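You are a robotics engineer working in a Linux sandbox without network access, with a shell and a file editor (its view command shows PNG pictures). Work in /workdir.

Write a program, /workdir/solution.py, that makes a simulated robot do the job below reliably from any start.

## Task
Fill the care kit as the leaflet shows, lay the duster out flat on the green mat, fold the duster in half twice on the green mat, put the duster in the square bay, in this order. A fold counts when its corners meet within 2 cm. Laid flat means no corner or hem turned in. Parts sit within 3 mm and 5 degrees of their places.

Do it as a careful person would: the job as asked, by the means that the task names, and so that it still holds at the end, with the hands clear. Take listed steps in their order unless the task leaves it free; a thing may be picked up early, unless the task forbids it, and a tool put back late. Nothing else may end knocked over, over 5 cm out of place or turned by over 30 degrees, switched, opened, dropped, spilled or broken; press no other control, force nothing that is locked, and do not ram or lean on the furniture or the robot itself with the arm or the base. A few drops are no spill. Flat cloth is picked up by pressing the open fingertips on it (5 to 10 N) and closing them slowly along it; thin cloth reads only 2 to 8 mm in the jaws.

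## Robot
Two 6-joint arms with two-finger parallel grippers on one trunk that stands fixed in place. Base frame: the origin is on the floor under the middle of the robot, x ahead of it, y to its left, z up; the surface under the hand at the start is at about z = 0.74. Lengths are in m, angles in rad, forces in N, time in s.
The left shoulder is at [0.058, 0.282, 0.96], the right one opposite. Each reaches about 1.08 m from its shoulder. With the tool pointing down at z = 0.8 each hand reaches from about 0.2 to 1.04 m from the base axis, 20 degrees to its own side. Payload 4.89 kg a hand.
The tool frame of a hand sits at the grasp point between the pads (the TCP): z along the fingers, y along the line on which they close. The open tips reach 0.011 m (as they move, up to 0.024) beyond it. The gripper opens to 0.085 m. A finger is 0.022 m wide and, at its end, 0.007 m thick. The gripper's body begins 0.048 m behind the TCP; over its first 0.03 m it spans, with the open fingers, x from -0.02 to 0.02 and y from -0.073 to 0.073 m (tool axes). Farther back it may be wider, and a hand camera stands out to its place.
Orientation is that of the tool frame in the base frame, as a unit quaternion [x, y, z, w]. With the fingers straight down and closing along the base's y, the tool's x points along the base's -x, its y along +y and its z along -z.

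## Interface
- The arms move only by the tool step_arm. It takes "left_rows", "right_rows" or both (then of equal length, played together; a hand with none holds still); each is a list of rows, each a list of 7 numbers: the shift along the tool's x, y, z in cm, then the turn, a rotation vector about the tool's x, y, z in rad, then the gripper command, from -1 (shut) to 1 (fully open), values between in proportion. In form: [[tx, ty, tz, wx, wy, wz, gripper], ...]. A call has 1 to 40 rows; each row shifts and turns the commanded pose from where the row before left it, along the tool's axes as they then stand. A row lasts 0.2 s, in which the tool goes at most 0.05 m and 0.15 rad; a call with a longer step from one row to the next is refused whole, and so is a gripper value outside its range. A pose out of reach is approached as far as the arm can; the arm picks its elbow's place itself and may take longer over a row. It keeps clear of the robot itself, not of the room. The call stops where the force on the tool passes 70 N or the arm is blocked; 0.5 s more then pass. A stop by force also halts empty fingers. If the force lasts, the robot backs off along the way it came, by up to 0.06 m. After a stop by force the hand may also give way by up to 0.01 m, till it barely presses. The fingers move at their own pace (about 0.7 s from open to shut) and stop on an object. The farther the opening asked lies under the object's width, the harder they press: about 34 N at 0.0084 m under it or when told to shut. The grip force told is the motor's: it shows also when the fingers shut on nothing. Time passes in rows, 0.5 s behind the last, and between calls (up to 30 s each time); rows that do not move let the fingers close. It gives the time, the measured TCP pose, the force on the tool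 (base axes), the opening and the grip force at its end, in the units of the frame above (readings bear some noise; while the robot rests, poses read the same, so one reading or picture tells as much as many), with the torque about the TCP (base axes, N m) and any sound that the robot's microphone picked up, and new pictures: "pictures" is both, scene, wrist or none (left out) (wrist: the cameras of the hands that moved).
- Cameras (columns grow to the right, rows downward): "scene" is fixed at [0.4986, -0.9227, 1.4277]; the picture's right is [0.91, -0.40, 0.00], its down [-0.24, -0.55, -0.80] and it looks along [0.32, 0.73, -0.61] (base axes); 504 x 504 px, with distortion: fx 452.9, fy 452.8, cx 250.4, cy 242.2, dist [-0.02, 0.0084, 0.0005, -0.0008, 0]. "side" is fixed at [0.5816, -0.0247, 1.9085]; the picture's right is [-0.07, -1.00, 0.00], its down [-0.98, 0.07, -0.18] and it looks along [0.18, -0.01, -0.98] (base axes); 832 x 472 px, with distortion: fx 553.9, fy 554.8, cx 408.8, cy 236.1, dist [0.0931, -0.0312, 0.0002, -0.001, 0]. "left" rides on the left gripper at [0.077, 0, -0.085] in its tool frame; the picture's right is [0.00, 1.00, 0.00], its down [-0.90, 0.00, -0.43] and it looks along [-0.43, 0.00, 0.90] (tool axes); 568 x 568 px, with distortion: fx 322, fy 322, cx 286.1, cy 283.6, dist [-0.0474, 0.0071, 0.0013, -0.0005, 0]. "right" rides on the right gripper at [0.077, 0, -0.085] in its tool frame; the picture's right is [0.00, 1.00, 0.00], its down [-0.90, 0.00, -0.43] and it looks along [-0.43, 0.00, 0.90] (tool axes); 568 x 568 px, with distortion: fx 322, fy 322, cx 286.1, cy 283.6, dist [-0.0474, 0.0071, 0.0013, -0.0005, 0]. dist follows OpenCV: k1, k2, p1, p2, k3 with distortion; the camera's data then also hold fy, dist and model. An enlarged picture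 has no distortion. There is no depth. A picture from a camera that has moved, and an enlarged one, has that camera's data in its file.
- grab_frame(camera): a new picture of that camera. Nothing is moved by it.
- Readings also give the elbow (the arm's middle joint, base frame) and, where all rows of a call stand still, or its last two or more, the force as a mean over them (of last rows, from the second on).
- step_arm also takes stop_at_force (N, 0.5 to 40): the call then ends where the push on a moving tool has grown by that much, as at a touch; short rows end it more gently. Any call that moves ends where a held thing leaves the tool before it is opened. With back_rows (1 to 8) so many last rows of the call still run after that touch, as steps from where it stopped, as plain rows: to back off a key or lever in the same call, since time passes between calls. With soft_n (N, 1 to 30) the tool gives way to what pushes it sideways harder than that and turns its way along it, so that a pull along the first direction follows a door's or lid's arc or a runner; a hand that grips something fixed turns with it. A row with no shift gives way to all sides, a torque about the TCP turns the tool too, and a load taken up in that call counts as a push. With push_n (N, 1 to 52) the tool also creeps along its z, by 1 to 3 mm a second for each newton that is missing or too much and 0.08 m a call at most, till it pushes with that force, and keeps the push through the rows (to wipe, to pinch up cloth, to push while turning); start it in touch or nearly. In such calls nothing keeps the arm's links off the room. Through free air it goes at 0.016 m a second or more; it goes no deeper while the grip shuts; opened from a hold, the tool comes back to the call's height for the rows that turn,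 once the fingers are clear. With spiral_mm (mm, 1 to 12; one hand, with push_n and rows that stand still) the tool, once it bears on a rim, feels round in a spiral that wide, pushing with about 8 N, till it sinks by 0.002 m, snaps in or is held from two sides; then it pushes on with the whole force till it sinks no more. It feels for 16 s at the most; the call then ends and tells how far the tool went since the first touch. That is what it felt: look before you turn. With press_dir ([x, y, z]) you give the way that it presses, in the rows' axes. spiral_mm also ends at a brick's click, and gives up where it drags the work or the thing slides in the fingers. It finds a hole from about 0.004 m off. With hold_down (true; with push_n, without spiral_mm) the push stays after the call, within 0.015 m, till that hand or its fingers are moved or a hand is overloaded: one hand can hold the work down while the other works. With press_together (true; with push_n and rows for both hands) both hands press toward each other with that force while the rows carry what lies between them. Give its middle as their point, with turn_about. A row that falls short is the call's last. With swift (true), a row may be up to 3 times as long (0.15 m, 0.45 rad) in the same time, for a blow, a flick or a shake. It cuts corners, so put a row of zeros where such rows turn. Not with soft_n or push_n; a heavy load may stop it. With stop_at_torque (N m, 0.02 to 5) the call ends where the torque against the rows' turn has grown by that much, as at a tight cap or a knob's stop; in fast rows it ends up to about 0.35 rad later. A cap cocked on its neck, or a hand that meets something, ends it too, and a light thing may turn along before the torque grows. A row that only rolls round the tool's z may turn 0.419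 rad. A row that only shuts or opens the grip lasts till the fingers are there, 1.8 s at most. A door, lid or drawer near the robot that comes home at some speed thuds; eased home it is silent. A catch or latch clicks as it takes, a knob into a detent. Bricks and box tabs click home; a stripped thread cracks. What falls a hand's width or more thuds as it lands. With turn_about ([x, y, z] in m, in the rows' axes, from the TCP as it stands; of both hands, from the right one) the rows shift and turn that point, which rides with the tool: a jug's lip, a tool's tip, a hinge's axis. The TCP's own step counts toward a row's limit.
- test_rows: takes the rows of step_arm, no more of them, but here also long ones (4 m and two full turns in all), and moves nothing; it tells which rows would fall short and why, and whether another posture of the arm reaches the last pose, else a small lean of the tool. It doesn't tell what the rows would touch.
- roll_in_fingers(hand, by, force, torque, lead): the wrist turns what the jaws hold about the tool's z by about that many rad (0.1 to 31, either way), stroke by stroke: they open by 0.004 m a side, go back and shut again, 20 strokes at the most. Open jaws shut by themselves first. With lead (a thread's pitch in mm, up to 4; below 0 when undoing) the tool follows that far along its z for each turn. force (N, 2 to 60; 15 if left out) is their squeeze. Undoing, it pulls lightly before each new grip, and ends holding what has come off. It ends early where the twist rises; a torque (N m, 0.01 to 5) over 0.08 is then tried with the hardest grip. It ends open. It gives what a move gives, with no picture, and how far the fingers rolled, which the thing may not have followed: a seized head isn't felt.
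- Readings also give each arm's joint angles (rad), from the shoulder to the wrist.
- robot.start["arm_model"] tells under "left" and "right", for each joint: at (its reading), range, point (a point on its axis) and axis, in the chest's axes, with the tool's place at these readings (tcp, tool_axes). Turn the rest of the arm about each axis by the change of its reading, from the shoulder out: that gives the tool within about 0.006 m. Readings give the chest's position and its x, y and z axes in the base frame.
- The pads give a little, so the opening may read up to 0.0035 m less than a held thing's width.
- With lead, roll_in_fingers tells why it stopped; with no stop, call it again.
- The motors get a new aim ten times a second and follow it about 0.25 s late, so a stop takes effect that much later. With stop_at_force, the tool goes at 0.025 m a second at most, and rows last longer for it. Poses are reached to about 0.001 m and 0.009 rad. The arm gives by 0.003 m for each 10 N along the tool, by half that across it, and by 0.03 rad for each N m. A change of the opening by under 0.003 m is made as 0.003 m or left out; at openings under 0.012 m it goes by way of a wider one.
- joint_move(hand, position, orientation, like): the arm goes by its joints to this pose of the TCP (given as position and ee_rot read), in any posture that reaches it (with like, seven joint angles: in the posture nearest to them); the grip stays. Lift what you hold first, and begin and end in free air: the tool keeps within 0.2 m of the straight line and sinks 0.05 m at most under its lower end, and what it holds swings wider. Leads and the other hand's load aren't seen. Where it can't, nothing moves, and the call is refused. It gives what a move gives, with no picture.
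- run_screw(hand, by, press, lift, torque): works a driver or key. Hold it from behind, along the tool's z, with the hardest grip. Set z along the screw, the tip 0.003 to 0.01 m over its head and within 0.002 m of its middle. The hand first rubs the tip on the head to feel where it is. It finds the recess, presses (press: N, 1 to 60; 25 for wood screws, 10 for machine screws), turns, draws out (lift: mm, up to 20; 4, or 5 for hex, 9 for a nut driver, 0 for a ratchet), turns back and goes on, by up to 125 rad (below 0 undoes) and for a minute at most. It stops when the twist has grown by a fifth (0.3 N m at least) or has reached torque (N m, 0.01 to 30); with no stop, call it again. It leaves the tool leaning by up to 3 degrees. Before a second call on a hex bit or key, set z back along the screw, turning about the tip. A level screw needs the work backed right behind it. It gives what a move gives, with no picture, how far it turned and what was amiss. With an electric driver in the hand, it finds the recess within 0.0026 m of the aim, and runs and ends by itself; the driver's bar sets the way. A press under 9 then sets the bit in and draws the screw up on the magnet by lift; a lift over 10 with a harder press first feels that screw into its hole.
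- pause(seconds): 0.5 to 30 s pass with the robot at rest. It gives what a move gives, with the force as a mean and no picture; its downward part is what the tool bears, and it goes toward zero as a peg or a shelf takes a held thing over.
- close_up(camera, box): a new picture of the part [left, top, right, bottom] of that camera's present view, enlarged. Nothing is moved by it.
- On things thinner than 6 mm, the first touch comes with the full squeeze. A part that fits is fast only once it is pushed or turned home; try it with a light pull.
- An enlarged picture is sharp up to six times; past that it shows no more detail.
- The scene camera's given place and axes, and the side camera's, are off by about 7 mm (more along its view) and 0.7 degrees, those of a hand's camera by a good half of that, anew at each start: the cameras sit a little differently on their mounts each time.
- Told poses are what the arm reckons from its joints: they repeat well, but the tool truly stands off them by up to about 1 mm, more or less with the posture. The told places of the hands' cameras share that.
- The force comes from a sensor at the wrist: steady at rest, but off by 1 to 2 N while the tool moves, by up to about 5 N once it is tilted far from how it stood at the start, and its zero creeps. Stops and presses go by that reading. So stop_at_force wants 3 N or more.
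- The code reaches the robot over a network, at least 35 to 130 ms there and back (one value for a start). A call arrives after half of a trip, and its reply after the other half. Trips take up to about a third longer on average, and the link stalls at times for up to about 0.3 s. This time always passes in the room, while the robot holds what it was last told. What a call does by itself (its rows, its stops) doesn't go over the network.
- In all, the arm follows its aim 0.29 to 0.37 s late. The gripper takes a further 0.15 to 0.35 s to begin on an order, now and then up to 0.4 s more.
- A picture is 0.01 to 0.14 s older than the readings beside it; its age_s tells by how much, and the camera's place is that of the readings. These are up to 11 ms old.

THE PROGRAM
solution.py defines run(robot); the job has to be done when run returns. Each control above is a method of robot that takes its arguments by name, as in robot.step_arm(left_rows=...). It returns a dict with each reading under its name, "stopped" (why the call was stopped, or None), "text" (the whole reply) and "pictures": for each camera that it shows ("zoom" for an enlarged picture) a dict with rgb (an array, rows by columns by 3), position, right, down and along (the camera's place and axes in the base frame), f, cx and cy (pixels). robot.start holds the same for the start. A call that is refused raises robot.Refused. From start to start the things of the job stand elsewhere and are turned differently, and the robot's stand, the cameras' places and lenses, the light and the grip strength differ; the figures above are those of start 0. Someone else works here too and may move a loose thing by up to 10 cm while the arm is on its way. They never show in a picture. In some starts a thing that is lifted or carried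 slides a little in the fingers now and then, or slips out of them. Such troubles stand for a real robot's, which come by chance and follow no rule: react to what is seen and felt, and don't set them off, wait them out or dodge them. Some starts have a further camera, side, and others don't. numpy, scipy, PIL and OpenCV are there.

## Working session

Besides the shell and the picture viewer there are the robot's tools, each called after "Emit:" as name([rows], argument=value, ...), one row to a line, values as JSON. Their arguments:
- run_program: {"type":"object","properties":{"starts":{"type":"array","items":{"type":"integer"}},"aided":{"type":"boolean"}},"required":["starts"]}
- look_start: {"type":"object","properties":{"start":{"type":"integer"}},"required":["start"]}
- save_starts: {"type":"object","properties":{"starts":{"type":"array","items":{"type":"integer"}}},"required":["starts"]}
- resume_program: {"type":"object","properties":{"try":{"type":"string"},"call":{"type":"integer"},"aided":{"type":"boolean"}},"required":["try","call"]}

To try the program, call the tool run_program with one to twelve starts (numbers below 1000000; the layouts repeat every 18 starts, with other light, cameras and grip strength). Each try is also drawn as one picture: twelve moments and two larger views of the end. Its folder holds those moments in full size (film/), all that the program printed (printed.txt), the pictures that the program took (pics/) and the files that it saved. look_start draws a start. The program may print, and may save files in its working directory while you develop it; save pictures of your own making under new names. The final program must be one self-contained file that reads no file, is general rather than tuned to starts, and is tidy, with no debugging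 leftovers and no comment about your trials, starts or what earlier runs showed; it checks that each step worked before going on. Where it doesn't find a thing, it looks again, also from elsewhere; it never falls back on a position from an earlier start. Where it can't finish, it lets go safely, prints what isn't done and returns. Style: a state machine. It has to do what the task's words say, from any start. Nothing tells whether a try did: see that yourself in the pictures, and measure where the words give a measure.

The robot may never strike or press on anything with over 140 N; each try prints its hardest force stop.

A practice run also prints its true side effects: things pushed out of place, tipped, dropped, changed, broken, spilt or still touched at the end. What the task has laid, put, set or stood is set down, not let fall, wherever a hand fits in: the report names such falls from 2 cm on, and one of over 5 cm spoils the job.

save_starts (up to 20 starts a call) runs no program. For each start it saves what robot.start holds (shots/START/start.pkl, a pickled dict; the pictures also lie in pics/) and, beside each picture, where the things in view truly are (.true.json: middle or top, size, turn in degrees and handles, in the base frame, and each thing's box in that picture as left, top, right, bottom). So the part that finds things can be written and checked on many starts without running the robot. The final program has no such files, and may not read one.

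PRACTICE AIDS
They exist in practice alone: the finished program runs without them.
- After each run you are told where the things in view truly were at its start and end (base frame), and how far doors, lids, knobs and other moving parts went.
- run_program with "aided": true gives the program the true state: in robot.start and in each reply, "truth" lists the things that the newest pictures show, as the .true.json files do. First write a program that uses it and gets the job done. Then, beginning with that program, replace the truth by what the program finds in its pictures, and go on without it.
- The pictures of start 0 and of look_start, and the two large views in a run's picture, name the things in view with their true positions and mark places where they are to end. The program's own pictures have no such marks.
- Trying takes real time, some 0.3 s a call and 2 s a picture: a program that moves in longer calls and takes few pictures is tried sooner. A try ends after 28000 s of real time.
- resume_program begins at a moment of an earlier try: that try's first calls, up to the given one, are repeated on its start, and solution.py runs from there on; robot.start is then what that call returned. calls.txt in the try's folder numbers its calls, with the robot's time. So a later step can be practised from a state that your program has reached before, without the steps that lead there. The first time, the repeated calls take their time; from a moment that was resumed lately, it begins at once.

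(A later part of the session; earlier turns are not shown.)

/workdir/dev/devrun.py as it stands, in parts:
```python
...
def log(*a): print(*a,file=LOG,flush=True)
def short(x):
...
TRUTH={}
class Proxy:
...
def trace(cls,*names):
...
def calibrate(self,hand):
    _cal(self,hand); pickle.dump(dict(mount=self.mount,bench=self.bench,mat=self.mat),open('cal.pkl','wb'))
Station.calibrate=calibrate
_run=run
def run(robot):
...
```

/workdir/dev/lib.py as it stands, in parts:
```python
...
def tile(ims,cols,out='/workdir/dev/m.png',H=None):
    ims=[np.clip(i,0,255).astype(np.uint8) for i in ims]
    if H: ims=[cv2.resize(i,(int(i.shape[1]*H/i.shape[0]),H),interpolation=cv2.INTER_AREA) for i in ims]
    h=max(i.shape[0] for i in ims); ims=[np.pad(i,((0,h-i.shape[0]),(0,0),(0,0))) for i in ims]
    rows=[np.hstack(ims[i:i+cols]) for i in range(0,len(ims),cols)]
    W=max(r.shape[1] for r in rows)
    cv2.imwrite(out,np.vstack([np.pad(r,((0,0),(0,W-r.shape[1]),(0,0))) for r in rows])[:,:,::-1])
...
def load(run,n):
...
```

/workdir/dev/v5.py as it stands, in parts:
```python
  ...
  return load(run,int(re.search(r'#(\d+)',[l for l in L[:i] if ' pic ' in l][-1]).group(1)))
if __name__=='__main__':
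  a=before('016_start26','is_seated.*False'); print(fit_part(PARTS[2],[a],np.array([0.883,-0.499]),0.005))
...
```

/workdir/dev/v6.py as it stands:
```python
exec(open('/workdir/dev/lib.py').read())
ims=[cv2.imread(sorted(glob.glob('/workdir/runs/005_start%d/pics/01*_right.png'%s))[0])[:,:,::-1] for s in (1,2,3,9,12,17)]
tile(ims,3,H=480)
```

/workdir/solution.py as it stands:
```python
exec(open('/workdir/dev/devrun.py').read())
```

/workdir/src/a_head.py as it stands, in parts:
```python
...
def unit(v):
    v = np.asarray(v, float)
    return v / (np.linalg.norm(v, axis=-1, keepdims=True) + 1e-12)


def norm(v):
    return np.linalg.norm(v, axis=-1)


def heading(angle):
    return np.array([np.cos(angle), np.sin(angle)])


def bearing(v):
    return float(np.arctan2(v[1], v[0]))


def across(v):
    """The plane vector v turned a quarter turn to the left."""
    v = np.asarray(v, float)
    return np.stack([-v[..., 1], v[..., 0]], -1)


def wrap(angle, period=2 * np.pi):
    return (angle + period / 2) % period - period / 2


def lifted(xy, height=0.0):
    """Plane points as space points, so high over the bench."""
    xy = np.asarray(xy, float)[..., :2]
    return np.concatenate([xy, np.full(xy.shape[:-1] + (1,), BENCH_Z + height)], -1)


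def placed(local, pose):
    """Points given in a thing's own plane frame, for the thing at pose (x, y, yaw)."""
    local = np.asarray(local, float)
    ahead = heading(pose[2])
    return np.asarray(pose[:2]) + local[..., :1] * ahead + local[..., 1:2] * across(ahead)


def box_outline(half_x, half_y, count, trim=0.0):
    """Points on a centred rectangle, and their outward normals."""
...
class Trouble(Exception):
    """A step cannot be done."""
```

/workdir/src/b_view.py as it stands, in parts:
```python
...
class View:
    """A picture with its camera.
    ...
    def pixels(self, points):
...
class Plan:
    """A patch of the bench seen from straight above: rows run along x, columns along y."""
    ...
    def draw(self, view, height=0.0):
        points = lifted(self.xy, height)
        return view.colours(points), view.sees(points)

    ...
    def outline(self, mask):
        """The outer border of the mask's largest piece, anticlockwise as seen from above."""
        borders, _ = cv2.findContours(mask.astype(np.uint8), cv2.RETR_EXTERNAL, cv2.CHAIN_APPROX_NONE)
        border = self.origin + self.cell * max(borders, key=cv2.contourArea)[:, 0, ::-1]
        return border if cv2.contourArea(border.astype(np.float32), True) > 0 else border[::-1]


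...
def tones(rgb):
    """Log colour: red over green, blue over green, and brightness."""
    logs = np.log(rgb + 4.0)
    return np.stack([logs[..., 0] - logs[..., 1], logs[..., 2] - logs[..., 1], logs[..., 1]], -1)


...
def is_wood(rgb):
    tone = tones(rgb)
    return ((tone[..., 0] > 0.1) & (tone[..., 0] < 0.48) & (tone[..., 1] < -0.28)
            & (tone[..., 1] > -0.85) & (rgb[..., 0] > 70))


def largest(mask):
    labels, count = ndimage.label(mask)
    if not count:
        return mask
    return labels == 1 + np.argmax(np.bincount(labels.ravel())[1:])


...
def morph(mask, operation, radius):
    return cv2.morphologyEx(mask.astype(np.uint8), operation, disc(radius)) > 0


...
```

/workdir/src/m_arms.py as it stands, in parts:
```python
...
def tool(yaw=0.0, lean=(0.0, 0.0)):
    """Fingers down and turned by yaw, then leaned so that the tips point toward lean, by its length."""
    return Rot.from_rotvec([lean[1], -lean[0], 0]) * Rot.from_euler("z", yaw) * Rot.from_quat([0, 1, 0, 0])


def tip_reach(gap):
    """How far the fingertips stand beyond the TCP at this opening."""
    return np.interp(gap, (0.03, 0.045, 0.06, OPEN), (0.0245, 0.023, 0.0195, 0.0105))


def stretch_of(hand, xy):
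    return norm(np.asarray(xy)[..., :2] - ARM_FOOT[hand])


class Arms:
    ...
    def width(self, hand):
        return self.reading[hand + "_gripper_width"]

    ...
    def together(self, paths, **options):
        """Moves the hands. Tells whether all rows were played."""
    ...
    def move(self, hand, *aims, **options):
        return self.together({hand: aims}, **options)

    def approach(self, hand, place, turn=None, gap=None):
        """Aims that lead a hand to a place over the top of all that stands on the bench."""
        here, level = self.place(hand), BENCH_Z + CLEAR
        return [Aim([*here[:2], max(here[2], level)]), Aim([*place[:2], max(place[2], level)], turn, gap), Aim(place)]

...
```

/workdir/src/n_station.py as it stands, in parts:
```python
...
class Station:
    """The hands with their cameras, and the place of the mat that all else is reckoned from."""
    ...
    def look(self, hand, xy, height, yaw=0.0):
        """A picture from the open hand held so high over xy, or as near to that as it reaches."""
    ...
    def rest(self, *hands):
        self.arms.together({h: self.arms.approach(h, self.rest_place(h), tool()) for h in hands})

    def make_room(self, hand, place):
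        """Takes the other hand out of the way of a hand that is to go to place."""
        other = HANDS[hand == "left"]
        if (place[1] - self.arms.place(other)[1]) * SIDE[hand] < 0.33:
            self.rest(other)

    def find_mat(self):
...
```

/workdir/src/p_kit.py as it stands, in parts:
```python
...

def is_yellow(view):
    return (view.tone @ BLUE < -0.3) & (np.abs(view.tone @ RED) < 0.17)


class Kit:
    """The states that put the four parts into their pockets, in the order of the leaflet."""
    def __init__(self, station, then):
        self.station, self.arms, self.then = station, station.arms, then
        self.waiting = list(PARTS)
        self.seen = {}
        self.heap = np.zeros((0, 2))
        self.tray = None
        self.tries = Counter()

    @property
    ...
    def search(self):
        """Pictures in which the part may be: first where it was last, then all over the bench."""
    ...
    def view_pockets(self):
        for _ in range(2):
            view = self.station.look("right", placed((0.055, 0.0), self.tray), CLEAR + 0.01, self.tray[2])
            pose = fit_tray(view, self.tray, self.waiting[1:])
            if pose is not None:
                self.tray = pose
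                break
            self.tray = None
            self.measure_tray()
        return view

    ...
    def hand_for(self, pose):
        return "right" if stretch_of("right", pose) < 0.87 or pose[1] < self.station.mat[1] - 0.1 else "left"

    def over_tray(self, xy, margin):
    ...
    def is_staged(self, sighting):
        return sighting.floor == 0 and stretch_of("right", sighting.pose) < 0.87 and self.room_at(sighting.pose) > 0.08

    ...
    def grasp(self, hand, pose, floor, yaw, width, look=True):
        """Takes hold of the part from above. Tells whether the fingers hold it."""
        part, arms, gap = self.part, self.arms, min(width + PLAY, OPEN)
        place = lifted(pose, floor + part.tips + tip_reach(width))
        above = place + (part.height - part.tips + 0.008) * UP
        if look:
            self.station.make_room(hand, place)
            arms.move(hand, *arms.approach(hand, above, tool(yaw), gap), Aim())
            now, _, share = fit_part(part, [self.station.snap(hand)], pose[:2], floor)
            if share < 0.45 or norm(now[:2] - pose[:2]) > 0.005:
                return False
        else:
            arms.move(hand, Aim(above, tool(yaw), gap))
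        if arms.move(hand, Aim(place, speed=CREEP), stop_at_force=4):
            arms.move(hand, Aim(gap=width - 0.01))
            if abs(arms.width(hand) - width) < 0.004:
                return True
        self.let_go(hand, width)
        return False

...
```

View /workdir/dev/m.png

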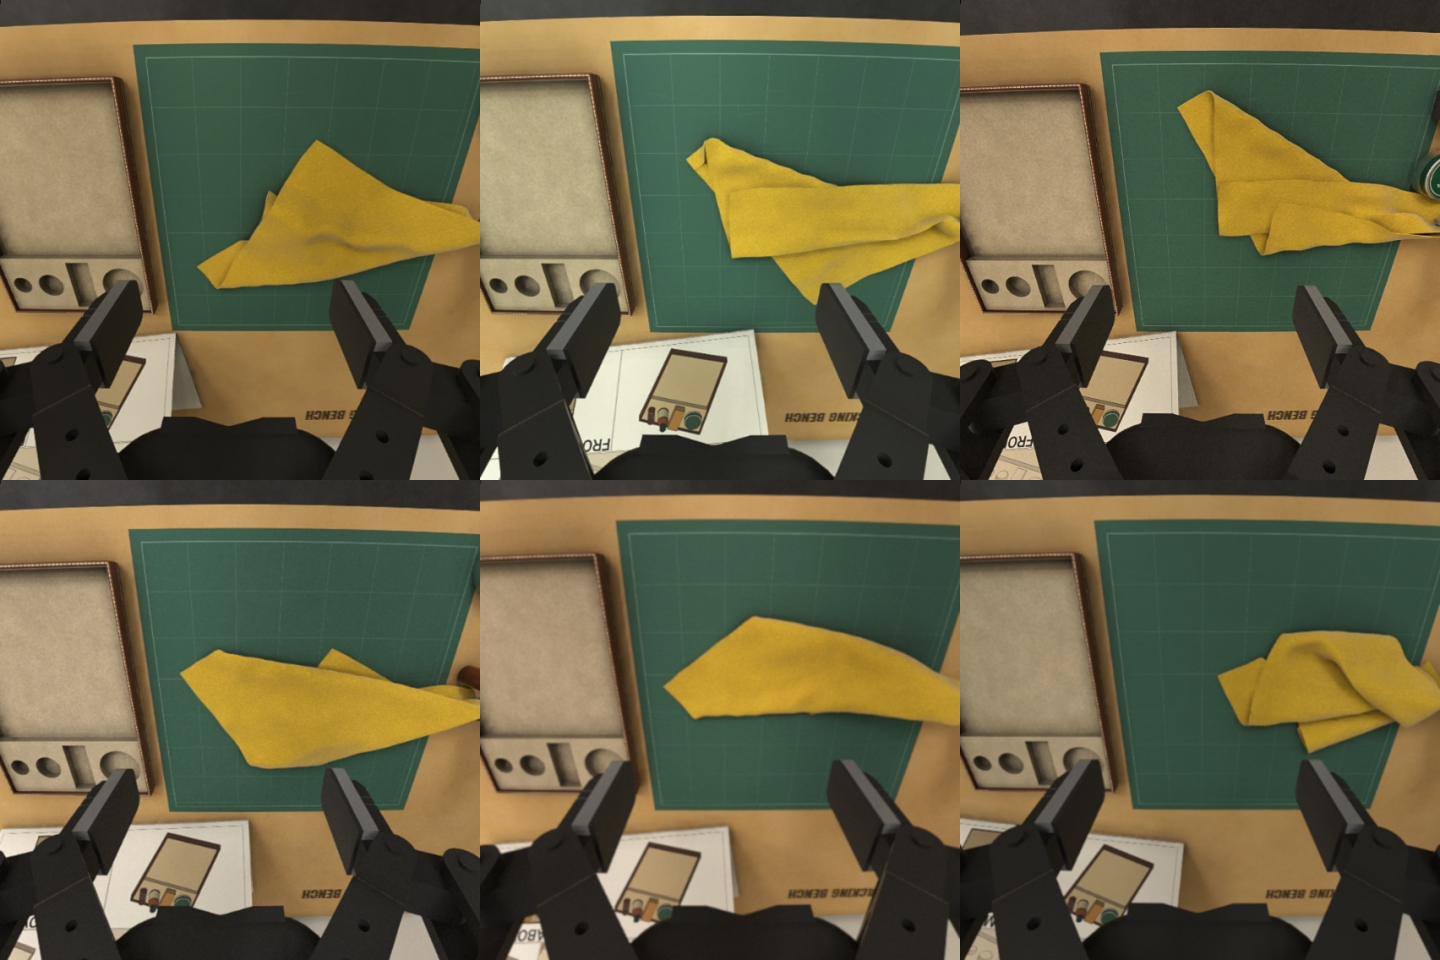

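```bash
cd /workdir && python - <<'E'
import re
p='src/p_kit.py'; s=open(p).read()
s=s.replace('''def is_yellow(view):
    return (view.tone @ BLUE < -0.3) & (np.abs(view.tone @ RED) < 0.17)


''','')
s=s.replace('''        self.tray = None
        self.tries''','''        self.tray = None
        self.foot = 0.0
        self.tries''')
s=s.replace('placed((0.055, 0.0), self.tray), CLEAR + 0.01','placed((0.105, -0.015), self.tray), CLEAR + 0.01')
s=s.replace('''        return "right" if stretch_of("right", pose) < 0.87 or pose[1] < self.station.mat[1] - 0.1 else "left"
''','''        left = pose[1] - self.station.mat[1]
        return "right" if left < -0.1 or left < 0.1 and stretch_of("right", pose) < 0.87 else "left"
''')
s=s.replace('''sighting.floor == 0 and stretch_of("right", sighting.pose) < 0.87 and self.room_at''','''sighting.floor == 0 and self.hand_for(sighting.pose) == "right" and self.room_at''')
s=s.replace('''            arms.move(hand, *arms.approach(hand, above, tool(yaw), gap), Aim())
            now,''','''            if not arms.move(hand, *arms.approach(hand, above, tool(yaw), gap), Aim()):
                return False
            now,''')
open(p,'w').write(s)
E
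cat > src/e_shape.py <<'E'


# ---------------------------------------------------------------- the duster's outline

# A pointed place of the outline: its angle, and the direction in which the cloth lies from it.
Tip = namedtuple("Tip", "xy angle inward")


def is_yellow(view):
    return (view.tone @ BLUE < -0.3) & (np.abs(view.tone @ RED) < 0.22)


class Shape:
    """The duster as seen from above, from one or more views."""

    def __init__(self, views, plan):
        points = lifted(plan.xy, 0.003)
        votes, seen = np.zeros((2, *plan.xy.shape[:2]))
        for view in views:
            sees = view.sees(points)
            votes += sees * (view.at(view.pixels(points), is_yellow(view).astype(np.float32)) - 0.49)
            seen += sees
        mask = largest(morph(morph(votes > 0, cv2.MORPH_CLOSE, 1), cv2.MORPH_OPEN, 1))
        mask = ndimage.binary_fill_holes(mask)
        self.area = mask.sum() * plan.cell ** 2 / DUSTER_SIDE ** 2
        self.found = self.area > 0.03
        if self.found:
            self.unseen = plan.xy[morph(mask, cv2.MORPH_DILATE, 3) & (seen == 0)]
            self.middle = plan.xy[mask].mean(0)
            self.outline = self.even_outline(plan.outline(mask))
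            self.tips = self.find_tips()

    @staticmethod
    def even_outline(border):
        """The border, smoothed and with a point every 2 mm."""
        border = ndimage.gaussian_filter1d(border, 1.0, axis=0, mode="wrap")
        closed = np.vstack([border, border[:1]])
        run = np.append(0, np.cumsum(norm(np.diff(closed, axis=0))))
        return np.column_stack([np.interp(np.arange(0, run[-1], 0.002), run, axis) for axis in closed.T])

    def angles(self, arm):
        """At each point of the outline: the inner angle between the points so far on and back, and its middle."""
        on, back = (np.roll(self.outline, way * int(arm / 0.002), 0) - self.outline for way in (-1, 1))
        start = np.arctan2(on[:, 1], on[:, 0])
        angle = (np.arctan2(back[:, 1], back[:, 0]) - start) % (2 * np.pi)
        return angle, start + angle / 2

    def find_tips(self):
        sharp = self.angles(0.016)[0]
        angle, middle = self.angles(0.04)
        both = sharp + angle
        peaks = (both == ndimage.minimum_filter1d(both, 21, mode="wrap")) & (both < np.radians(300))
        return [Tip(self.outline[i], angle[i], heading(middle[i])) for i in np.flatnonzero(peaks)]

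    def span_from(self, xy):
        return norm(self.outline - xy).max()

    def gap_to(self, points):
        return norm(np.asarray(points)[..., None, :] - self.outline).min(-1)

    def fit_box(self):
        """The rectangle that the outline follows: its pose and its half sides."""
        centre, size, degrees = cv2.minAreaRect(self.outline.astype(np.float32))
        yaw = wrap(np.radians(degrees), np.pi / 2)
        size = size if abs(wrap(np.radians(degrees) - yaw, np.pi)) < 0.1 else size[::-1]

        def misses(s):
            return np.max(np.abs(placed(self.outline - s[:2], (0, 0, -s[2]))) - s[3:], axis=1)

        box = least_squares(misses, [*centre, yaw, *np.divide(size, 2)], loss="cauchy", f_scale=0.003, x_scale=0.001).x
        return box[:3], box[3:]
E
cat > src/q_cloth.py <<'E'


# ---------------------------------------------------------------- handling cloth

# Where the fingertips are to meet, along which line they close, and from what opening.
Pinch = namedtuple("Pinch", "xy closing gap")
HANG = 0.315


def reach_at(height):
    """How far from its foot an upright hand reaches with its TCP so high over the bench."""
    return np.interp(height, (0.03, 0.13, 0.33, 0.43), (0.912, 0.895, 0.835, 0.775))


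class Cloth:
    """Pinching, carrying and letting go of cloth, with one hand or two. Places are those of the fingertips."""

    def __init__(self, station):
        self.station, self.arms = station, station.arms
        self.yaw = {}

    def tips(self, hand):
        return self.arms.place(hand) + self.arms.turn(hand).apply(tip_reach(self.arms.gap[hand]) * UP)

    def aim(self, hand, xy, height, gap=SHUT, level=False, **options):
        """Fingertips to a place, the hand leaning outward as far as it must to reach it.

        With level it leans only in the way that keeps both fingertips equally low.
        """
        out = np.asarray(xy[:2]) - ARM_FOOT[hand]
        way = heading(self.yaw[hand]) if level else unit(out)
        share = way @ unit(out)
        lean = max(norm(out) - reach_at(height + 0.025), 0) / 0.22 * share / max(share ** 2, 0.05)
        lean = np.clip(lean, -0.6, 0.6) if level else min(lean, 0.95)
        turn = tool(self.yaw[hand], lean * way)
        return Aim(lifted(xy, height + 0.011 * abs(np.sin(lean))) - turn.apply(tip_reach(gap) * UP), turn, gap, **options)

    def holds(self, hand):
        return self.arms.gap[hand] == SHUT and self.arms.width(hand) > 0.0007

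    def pinch(self, pinches, push=8, over=0.02):
        """Presses the open fingertips on the cloth and closes them along it. Tells whether all hands hold cloth."""
        arms = self.arms
        for hand, pinch in pinches.items():
            outward = -SIDE[hand] * 1.0
            self.yaw[hand] = outward + wrap(bearing(pinch.closing) - np.pi / 2 - outward, np.pi)
            if len(pinches) == 1:
                self.station.make_room(hand, pinch.xy)
        above = {h: self.aim(h, p.xy, over, p.gap, level=True) for h, p in pinches.items()}
        if not arms.together({h: arms.approach(h, a.place, a.turn, a.gap) for h, a in above.items()}):
            return False
        arms.together({h: [self.aim(h, p.xy, 0.003, p.gap, level=True, speed=CREEP)] for h, p in pinches.items()},
                      stop_at_force=4)
        arms.together({h: [Aim(rows=3)] for h in pinches}, push_n=push)
        arms.together({h: [Aim(gap=gap) for gap in (*np.linspace(p.gap, 0.013, 5)[1:], SHUT, SHUT)]
                       for h, p in pinches.items()}, push_n=push)
        return all(map(self.holds, pinches))

    def carry(self, ways, **options):
        """Leads the fingertips along ways, lists of (xy, height). Tells whether the cloth is still held."""
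        done = self.arms.together({h: [self.aim(h, *point, **options) for point in way] for h, way in ways.items()})
        return done and all(map(self.holds, ways))

    def let_go(self, gaps, push=0):
        """Lowers the hands to the bench, opens them to these gaps, pressing on the cloth if so told, and lifts them."""
        arms = self.arms
        here = {h: self.tips(h) for h in gaps}
        arms.together({h: [self.aim(h, here[h], min(here[h][2] - BENCH_Z, 0.025), level=True)] for h in gaps})
        arms.together({h: [self.aim(h, here[h], 0.004, level=True, speed=CREEP)] for h in gaps}, stop_at_force=3)
        if push:
            arms.together({h: [Aim(rows=2)] for h in gaps}, push_n=push)
            arms.together({h: [Aim(gap=g) for g in np.linspace(0.013, gap, 5)] for h, gap in gaps.items()}, push_n=push)
        else:
            arms.together({h: [Aim(gap=gap)] for h, gap in gaps.items()})
        arms.together({h: [Aim(arms.place(h) + rise * UP, speed=speed) for rise, speed in ((0.02, 0.05), (0.07, CARRY))]
                       for h in gaps})
E
cat > src/r_duster.py <<'E'


# ---------------------------------------------------------------- spreading the duster

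class Spreading:
    """The states that lay the duster out flat on the mat."""

    def __init__(self, station, then):
        self.station, self.arms, self.then = station, station.arms, then
        self.cloth = Cloth(station)
        self.shape = self.pair = self.held = None
        self.last_seen = None
        self.rounds = self.in_vain = 0

    @property
    def home(self):
        """Where the middle of the flat duster is to be: on the mat, and in reach of both hands."""
        return self.station.on_mat(-0.027, np.clip(-0.25 * self.station.mat[1], -0.022, 0.022))

    # ---- states

    def survey(self):
        """Looks at the duster and decides what it needs."""
        self.rounds += 1
        if self.rounds > 30:
            raise Trouble("the duster cannot be laid flat")
        self.shape = self.find()
        if self.is_flat(self.shape):
            return self.then
        cost, self.pair = self.best_pair(self.shape)
        return self.lay_by_hem if cost < 5 else self.lay_by_corner

    def lay_by_corner(self):
        """Hangs the duster from one tip and draws it out sideways: its far end is then a true corner."""
        cloth, shape = self.cloth, self.shape
        hand, tip = min(((h, t) for h in HANDS for t in shape.tips), key=lambda pick: self.tip_cost(*pick))
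        pinch = Pinch(tip.xy + 0.025 * tip.inward, across(tip.inward), 0.05)
        side, x = SIDE[hand], self.home[0] - 0.01
        start = max(self.home[1] - 0.15, -0.13) if hand == "left" else self.home[1] + 0.23
        if cloth.pinch({hand: pinch}, over=0.04) and cloth.carry({hand: [(pinch.xy, 0.1)]}):
            self.station.rest(HANDS[hand == "left"])
            cloth.yaw[hand] = 0.0
            if cloth.carry({hand: [((x, start + side * 0.25), 0.3), ((x, start + side * 0.17), 0.44)]}):
                self.shake({hand: (0.0, 0.1, 0.0)})
                cloth.carry({hand: [((x, start), 0.40), ((x, start + side * 0.03), 0.33), ((x, start + side * 0.38), 0.03)]})
                self.last_seen = np.array([x, start + side * 0.19])
        self.held = cloth.tips(hand)[:2]
        cloth.let_go({hand: 0.05})
        return self.survey

    def lay_by_hem(self):
        """Hangs the duster from two tips, pulled taut, and draws it out over the mat with the same face up."""
        cloth, (left, right) = self.cloth, self.pair
        along = unit(left.xy - right.xy)
        inward = across(along) * np.sign(across(along) @ (self.shape.middle - left.xy))
        pinches = {hand: self.corner_pinch(tip, -SIDE[hand] * along, inward) for hand, tip in zip(HANDS, self.pair)}
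        half = norm(pinches["left"].xy - pinches["right"].xy) / 2 - 0.008
        ahead = -np.sign(inward[0])

        def both(*points):
            return {h: [(self.home + (ahead * x, SIDE[h] * half), height) for x, height in points] for h in HANDS}

        push = 0
        if cloth.pinch(pinches) and cloth.carry({h: [(p.xy, 0.08)] for h, p in pinches.items()}):
            cloth.yaw = {h: -SIDE[h] * np.pi / 2 for h in HANDS}
            if cloth.carry(both((0.0, 0.25), (-0.10, HANG))):
                half = self.pull_taut()
                if cloth.carry(both((-0.16, HANG - 0.01), (-0.15, HANG - 0.04), (0.09, 0.05), (0.13, 0.015))):
                    push = V.get('release', 4)
                    self.last_seen = self.home
        self.held = (cloth.tips("left") + cloth.tips("right"))[:2] / 2
        cloth.let_go({h: p.gap for h, p in pinches.items()}, push)
        return self.survey

    # ---- looking

    def find(self):
        """The duster's whole outline."""
        station = self.station
        plan = Plan(station.on_mat(0.06, 0.0), 0.32, 0.75, 0.002)
        places = [station.on_mat(0.06, 0.3), self.home, station.on_mat(0.0, -0.35), station.on_mat(0.0, 0.5)]
        for place in [self.last_seen] * (self.last_seen is not None) + places:
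            views = [self.look_at(place)]
            shape = Shape(views, plan)
            if shape.found and len(shape.unseen):
                place = shape.unseen.mean(0)
                views.append(self.look_at(place, np.pi / 2 * (place[0] > shape.middle[0])))
                shape = Shape(views, plan)
            if shape.found:
                self.last_seen = shape.middle
                return shape
        raise Trouble("the duster is not to be seen")

    def look_at(self, xy, turned=0.0):
        hand = HANDS[int(xy[1] < 0)]
        return self.station.look(hand, (max(xy[0], 0.7), xy[1] + SIDE[hand] * 0.02), 0.33, -SIDE[hand] * turned)

    def is_flat(self, shape):
        pose, half = shape.fit_box()
        square = placed(box_outline(DUSTER_SIDE / 2, DUSTER_SIDE / 2, 31)[0], pose)
        on_mat = np.abs(placed(shape.outline - self.station.mat[:2], (0, 0, -self.station.mat[2]))).max() < MAT_SIDE / 2
        return on_mat and shape.area > 0.96 and shape.gap_to(square).max() < 0.011

    # ---- planning

    def tip_cost(self, hand, tip):
        """Far ends of the duster are likely to be corners; the one that trailed last is a clean one."""
        just_held = self.held is not None and norm(tip.xy - self.held) < 0.08
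        beyond = max(stretch_of(hand, tip.xy + 0.025 * tip.inward) - 0.90, 0)
        return (-self.shape.span_from(tip.xy) + 0.03 * abs(tip.angle - 1.3) + 0.06 * just_held
                + 3 * beyond + 0.08 * (hand == "right"))

    def best_pair(self, shape):
        """The two tips, left one first, that are most like the ends of one hem, and how unlike they are."""
        best = np.inf, None
        for left in shape.tips:
            for right in shape.tips:
                hem = left.xy - right.xy
                if hem[1] < 0.55 * norm(hem) or not 0.23 < norm(hem) < 0.37:
                    continue
                sides = (shape.outline - left.xy) @ across(unit(hem))
                cost = abs(norm(hem) - 0.297) / 0.02 + min(sides.max(), -sides.min()) / 0.03 + abs(unit(hem)[0])
                for hand, tip in zip(HANDS, (left, right)):
                    diagonal = shape.span_from(tip.xy) > 0.385
                    cost += min(abs(tip.angle - np.pi / 2) / 0.4, 0.5 if diagonal else 2.5)
                    cost += max(stretch_of(hand, tip.xy + 0.025 * tip.inward) - 0.925, 0) / 0.01
                if self.held is not None and norm(left.xy - hem / 2 - self.held) < 0.06:
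                    cost += 1.0
                best = min(best, (cost, (left, right)), key=lambda option: option[0])
        return best

    def corner_pinch(self, tip, along, inward):
        """A pinch at a tip, from which the hem runs along and the cloth lies inward."""
        if abs(tip.angle - np.pi / 2) < 0.45 and tip.inward @ unit(along + inward) > 0.93:
            gap = V.get('gap', 0.036)
            return Pinch(tip.xy + V.get('along', 0.012) * along + (gap / 2 + V.get('inset', 0.006)) * inward, inward, gap)
        return Pinch(tip.xy + 0.022 * tip.inward, across(tip.inward), 0.045)

    # ---- handling

    def shake(self, swings):
        rows = {hand + "_rows": [[*(way * 100 * self.arms.turn(hand).inv().apply(swing)).tolist(), 0, 0, 0, -1]
                                 for way in (1, -1) * 3] for hand, swing in swings.items()}
        self.arms.reading = self.arms.robot.step_arm(**rows, swift=True)

    def pull_taut(self):
        """Moves the hands apart until the cloth pulls. Gives half their distance."""
        arms = self.arms
        arms.together({h: [Aim(arms.place(h) + (0, SIDE[h] * 0.06, 0), speed=CREEP)] for h in HANDS}, stop_at_force=3)
        return (self.cloth.tips("left") - self.cloth.tips("right"))[1] / 2 - 0.003
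E
cat > dev/t_shape.py <<'E'
exec(open('/workdir/dev/lib.py').read())
def drawshape(views,shape,centre,half=0.27,extra=()):
    plan=Plan(centre,half*0.85,half,0.001); im=plan.draw(views[0],0.003)[0].clip(0,255).astype(np.uint8).copy()
    def px(p): q=(np.asarray(p)[:2]-plan.origin)/plan.cell; return int(round(q[1])),int(round(q[0]))
    for p in shape.outline[::4]: cv2.circle(im,px(p),0,(255,0,0),-1)
    for t in shape.tips:
        cv2.line(im,px(t.xy),px(t.xy+0.015*t.inward),(0,0,255),1); cv2.putText(im,'%d'%np.degrees(t.angle),px(t.xy-0.01*t.inward),0,0.4,(255,255,255))
    for p in extra: cv2.circle(im,px(p),5,(255,0,255),1)
    return im
if __name__=='__main__':
  ims=[]
  for s,c in ((1,-.01),(2,-.01),(3,.04),(9,.04),(12,-.06),(17,.09)):
    f=sorted(glob.glob('/workdir/runs/005_start%d/pics/01*_right.png'%s))[0]; p=json.load(open(f[:-3]+'json')); p['rgb']=rgb=cv2.imread(f)[:,:,::-1].astype(np.float32)
    v=View(p,bench=np.median(tones(rgb[:200][is_wood(rgb[:200])]),0))
    t=time.time(); sh=Shape([v],Plan((0.85,c),0.32,0.75,0.002)); print(time.time()-t,sh.area,len(sh.unseen),sh.fit_box())
    ims.append(drawshape([v],sh,(0.79,c)))
  tile(ims,3)
E
timeout 100 python dev/t_shape.py
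```

```text
0.04784560203552246 0.4085333333333333 192 (array([0.8001, 0.0357, 0.217 ]), array([0.0608, 0.1821]))
0.03652215003967285 0.4241333333333333 363 (array([ 0.7931,  0.0587, -0.1205]), array([0.0603, 0.156 ]))
0.03379487991333008 0.3465333333333333 68 (array([ 0.7701,  0.085 , -0.3866]), array([0.0624, 0.1688]))
0.03611040115356445 0.42893333333333333 199 (array([ 0.8137,  0.076 , -0.1242]), array([0.0638, 0.177 ]))
0.036260366439819336 0.3513333333333333 90 (array([ 0.7572, -0.0138, -0.0444]), array([0.0494, 0.1834]))
0.03441429138183594 0.3194222222222222 105 (array([0.7763, 0.1744, 0.349 ]), array([0.0703, 0.126 ]))
```

View /workdir/dev/m.png

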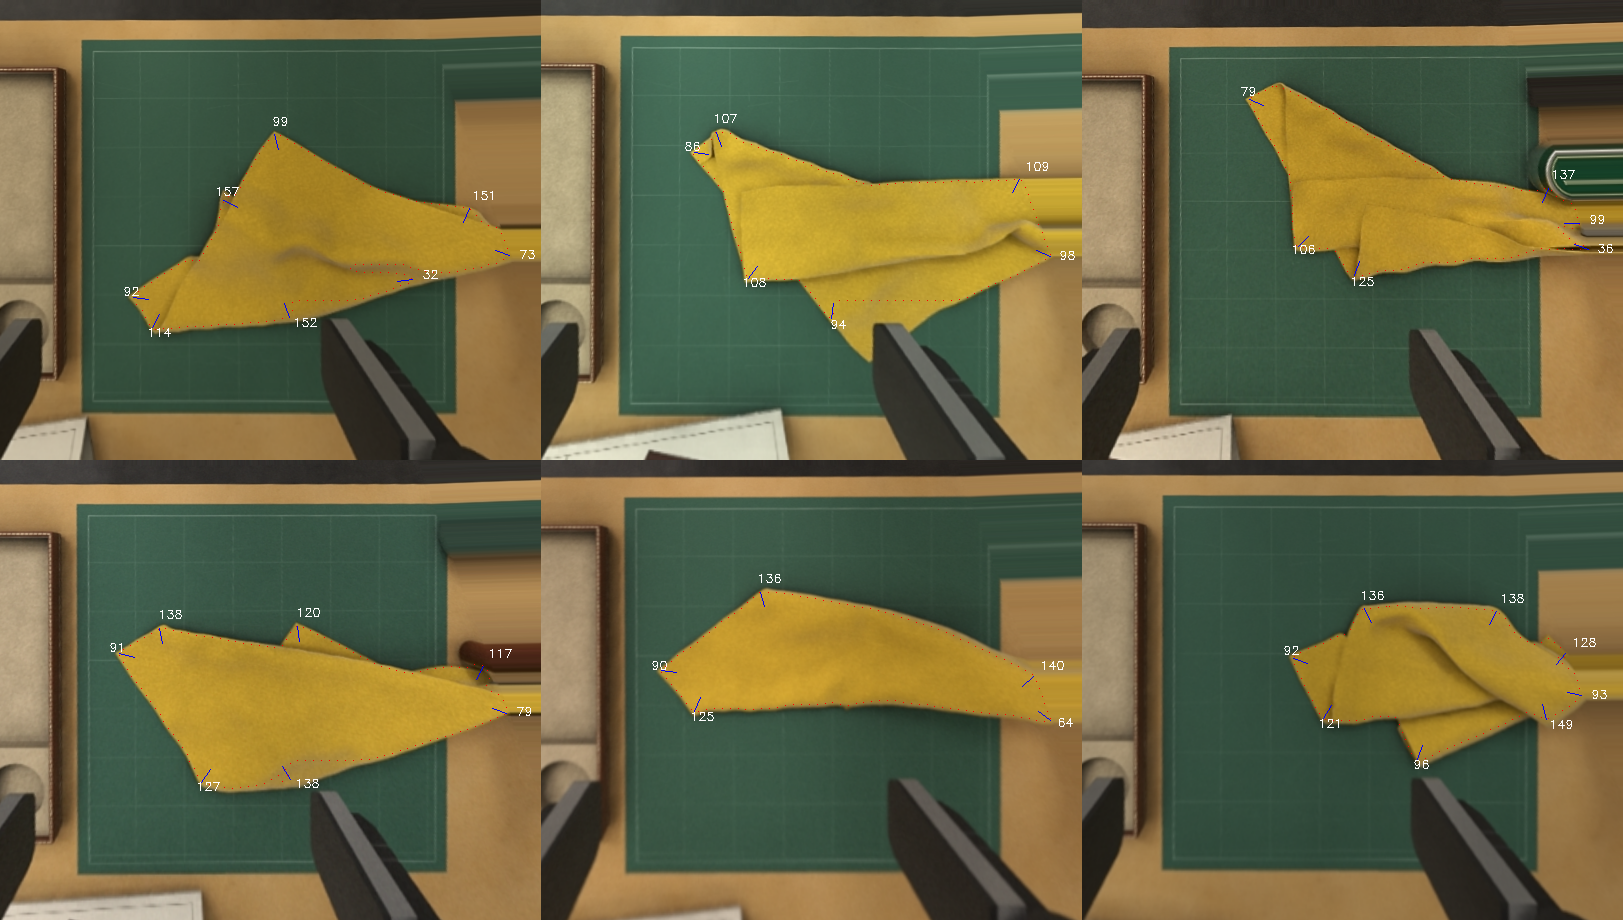

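```bash
cd /workdir && sed -i 's/angle, middle = self.angles(0.04)/angle, middle = self.angles(0.028)/; s/sharp = self.angles(0.016)\[0\]/sharp = self.angles(0.014)[0]/; s/both < np.radians(300)/both < np.radians(295)/' src/e_shape.py && cat > src/y_run.py <<'E'


# ---------------------------------------------------------------- the state machine

def run(robot):
    station = Station(robot)
    spreading = Spreading(station, None)
    kit = Kit(station, spreading.survey)

    def prepare():
        station.find_mat()
        for hand in HANDS:
            station.calibrate(hand)
        return kit.find_part

    state = prepare
    try:
        while state is not None:
            state = state()
    except (Trouble, robot.Refused) as trouble:
        print("Not done:", trouble)
    station.rest(*HANDS)
E
python - <<'E'
p='/workdir/dev/devrun.py'; s=open(p).read()
s=s[:s.index('_run=run')]
s+='''
def drawshape(views,shape,centre,half=0.27,extra=(),cell=0.001):
    plan=Plan(centre,half*0.8,half,cell); im=plan.draw(views[0],0.003)[0].clip(0,255).astype(np.uint8).copy()
    def px(p): q=(np.asarray(p)[:2]-plan.origin)/plan.cell; return int(round(q[1])),int(round(q[0]))
    for t in shape.tips:
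        cv2.putText(im,'%d'%np.degrees(t.angle),px(t.xy-0.014*t.inward+(0.004,-0.01)),0,0.45,(255,255,255))
    for p in extra: cv2.circle(im,px(p),5,(255,0,255),1)
    return im
NS=[0]; LASTV=[]
_si=Shape.__init__
def si(self,views,plan):
    _si(self,views,plan); self.views=list(views)
Shape.__init__=si
def corners(): return np.array(TRUTH['duster']['own_corners']) if 'duster' in TRUTH else np.zeros((0,3))
def record(shape,tag=''):
    d=TRUTH.get('duster',{})
    im=drawshape(shape.views,shape,shape.middle,extra=corners())
    cv2.putText(im,'%s.%d %s a%.3f o%s'%(START,NS[0],tag,shape.area,d.get('lies_open')),(4,16),0,0.55,(255,255,255),2)
    cv2.imwrite('s%02d.png'%NS[0],im[:,:,::-1])
    pose,half=shape.fit_box()
    log('SHAPE',NS[0],tag,'area %.3f'%shape.area,'open',d.get('lies_open'),'top',d.get('top_z'),'box',short(pose),short(2*half),'corners',corners().tolist()); NS[0]+=1
_find=Spreading.find
def find(self):
    shape=_find(self); record(shape); return shape
Spreading.find=find
trace(Spreading,'survey','lay_by_corner','lay_by_hem','best_pair','pull_taut')
trace(Cloth,'pinch','carry')
START=int(re.search(r'start(\\d+)',os.getcwd()).group(1)) if 'start' in os.getcwd() else 0
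V={}
_run=run
def run(robot):
    _run(Proxy(robot))
exec(open('/workdir/dev/exp.py').read())
'''
open(p,'w').write(s)
E
cat > dev/exp.py <<'E'
V.update([dict(),dict(release=0),dict(gap=0.03,inset=0.0),dict(gap=0.045,inset=0.004,along=0.016)][START//18%4])
_sv=Spreading.survey
def survey(self):
    if self.rounds>=6: self.find(); return None
    return _sv(self)
Spreading.survey=survey
E
cat > dev/sheet.py <<'E'
exec(open('/workdir/dev/lib.py').read())
# sheet.py run first last H [starts]
run,a,b,H=sys.argv[1],int(sys.argv[2]),int(sys.argv[3]),int(sys.argv[4]); ims=[]
D=sorted(glob.glob('/workdir/runs/%s_*'%run),key=lambda d:int(d.split('start')[1]))
if sys.argv[5:]: D=[d for d in D if d.split('start')[1] in sys.argv[5:]]
for d in D:
    F=sorted(glob.glob(d+'/s[0-9]*.png')); F=F[a:b] if b else F[a:]
    n=(b-a) if b else -a
    row=[cv2.imread(f)[:,:,::-1] for f in F]
    if row: ims+=row+[np.zeros_like(row[0])]*(n-len(row))
tile(ims,n*max(1,int(1900/(n*H*1.25))),H=H)
E
python -c "
import os; os.chdir('/tmp'); exec(open('/workdir/dev/devrun.py').read()); print('ok')"
```

```text
ok
```

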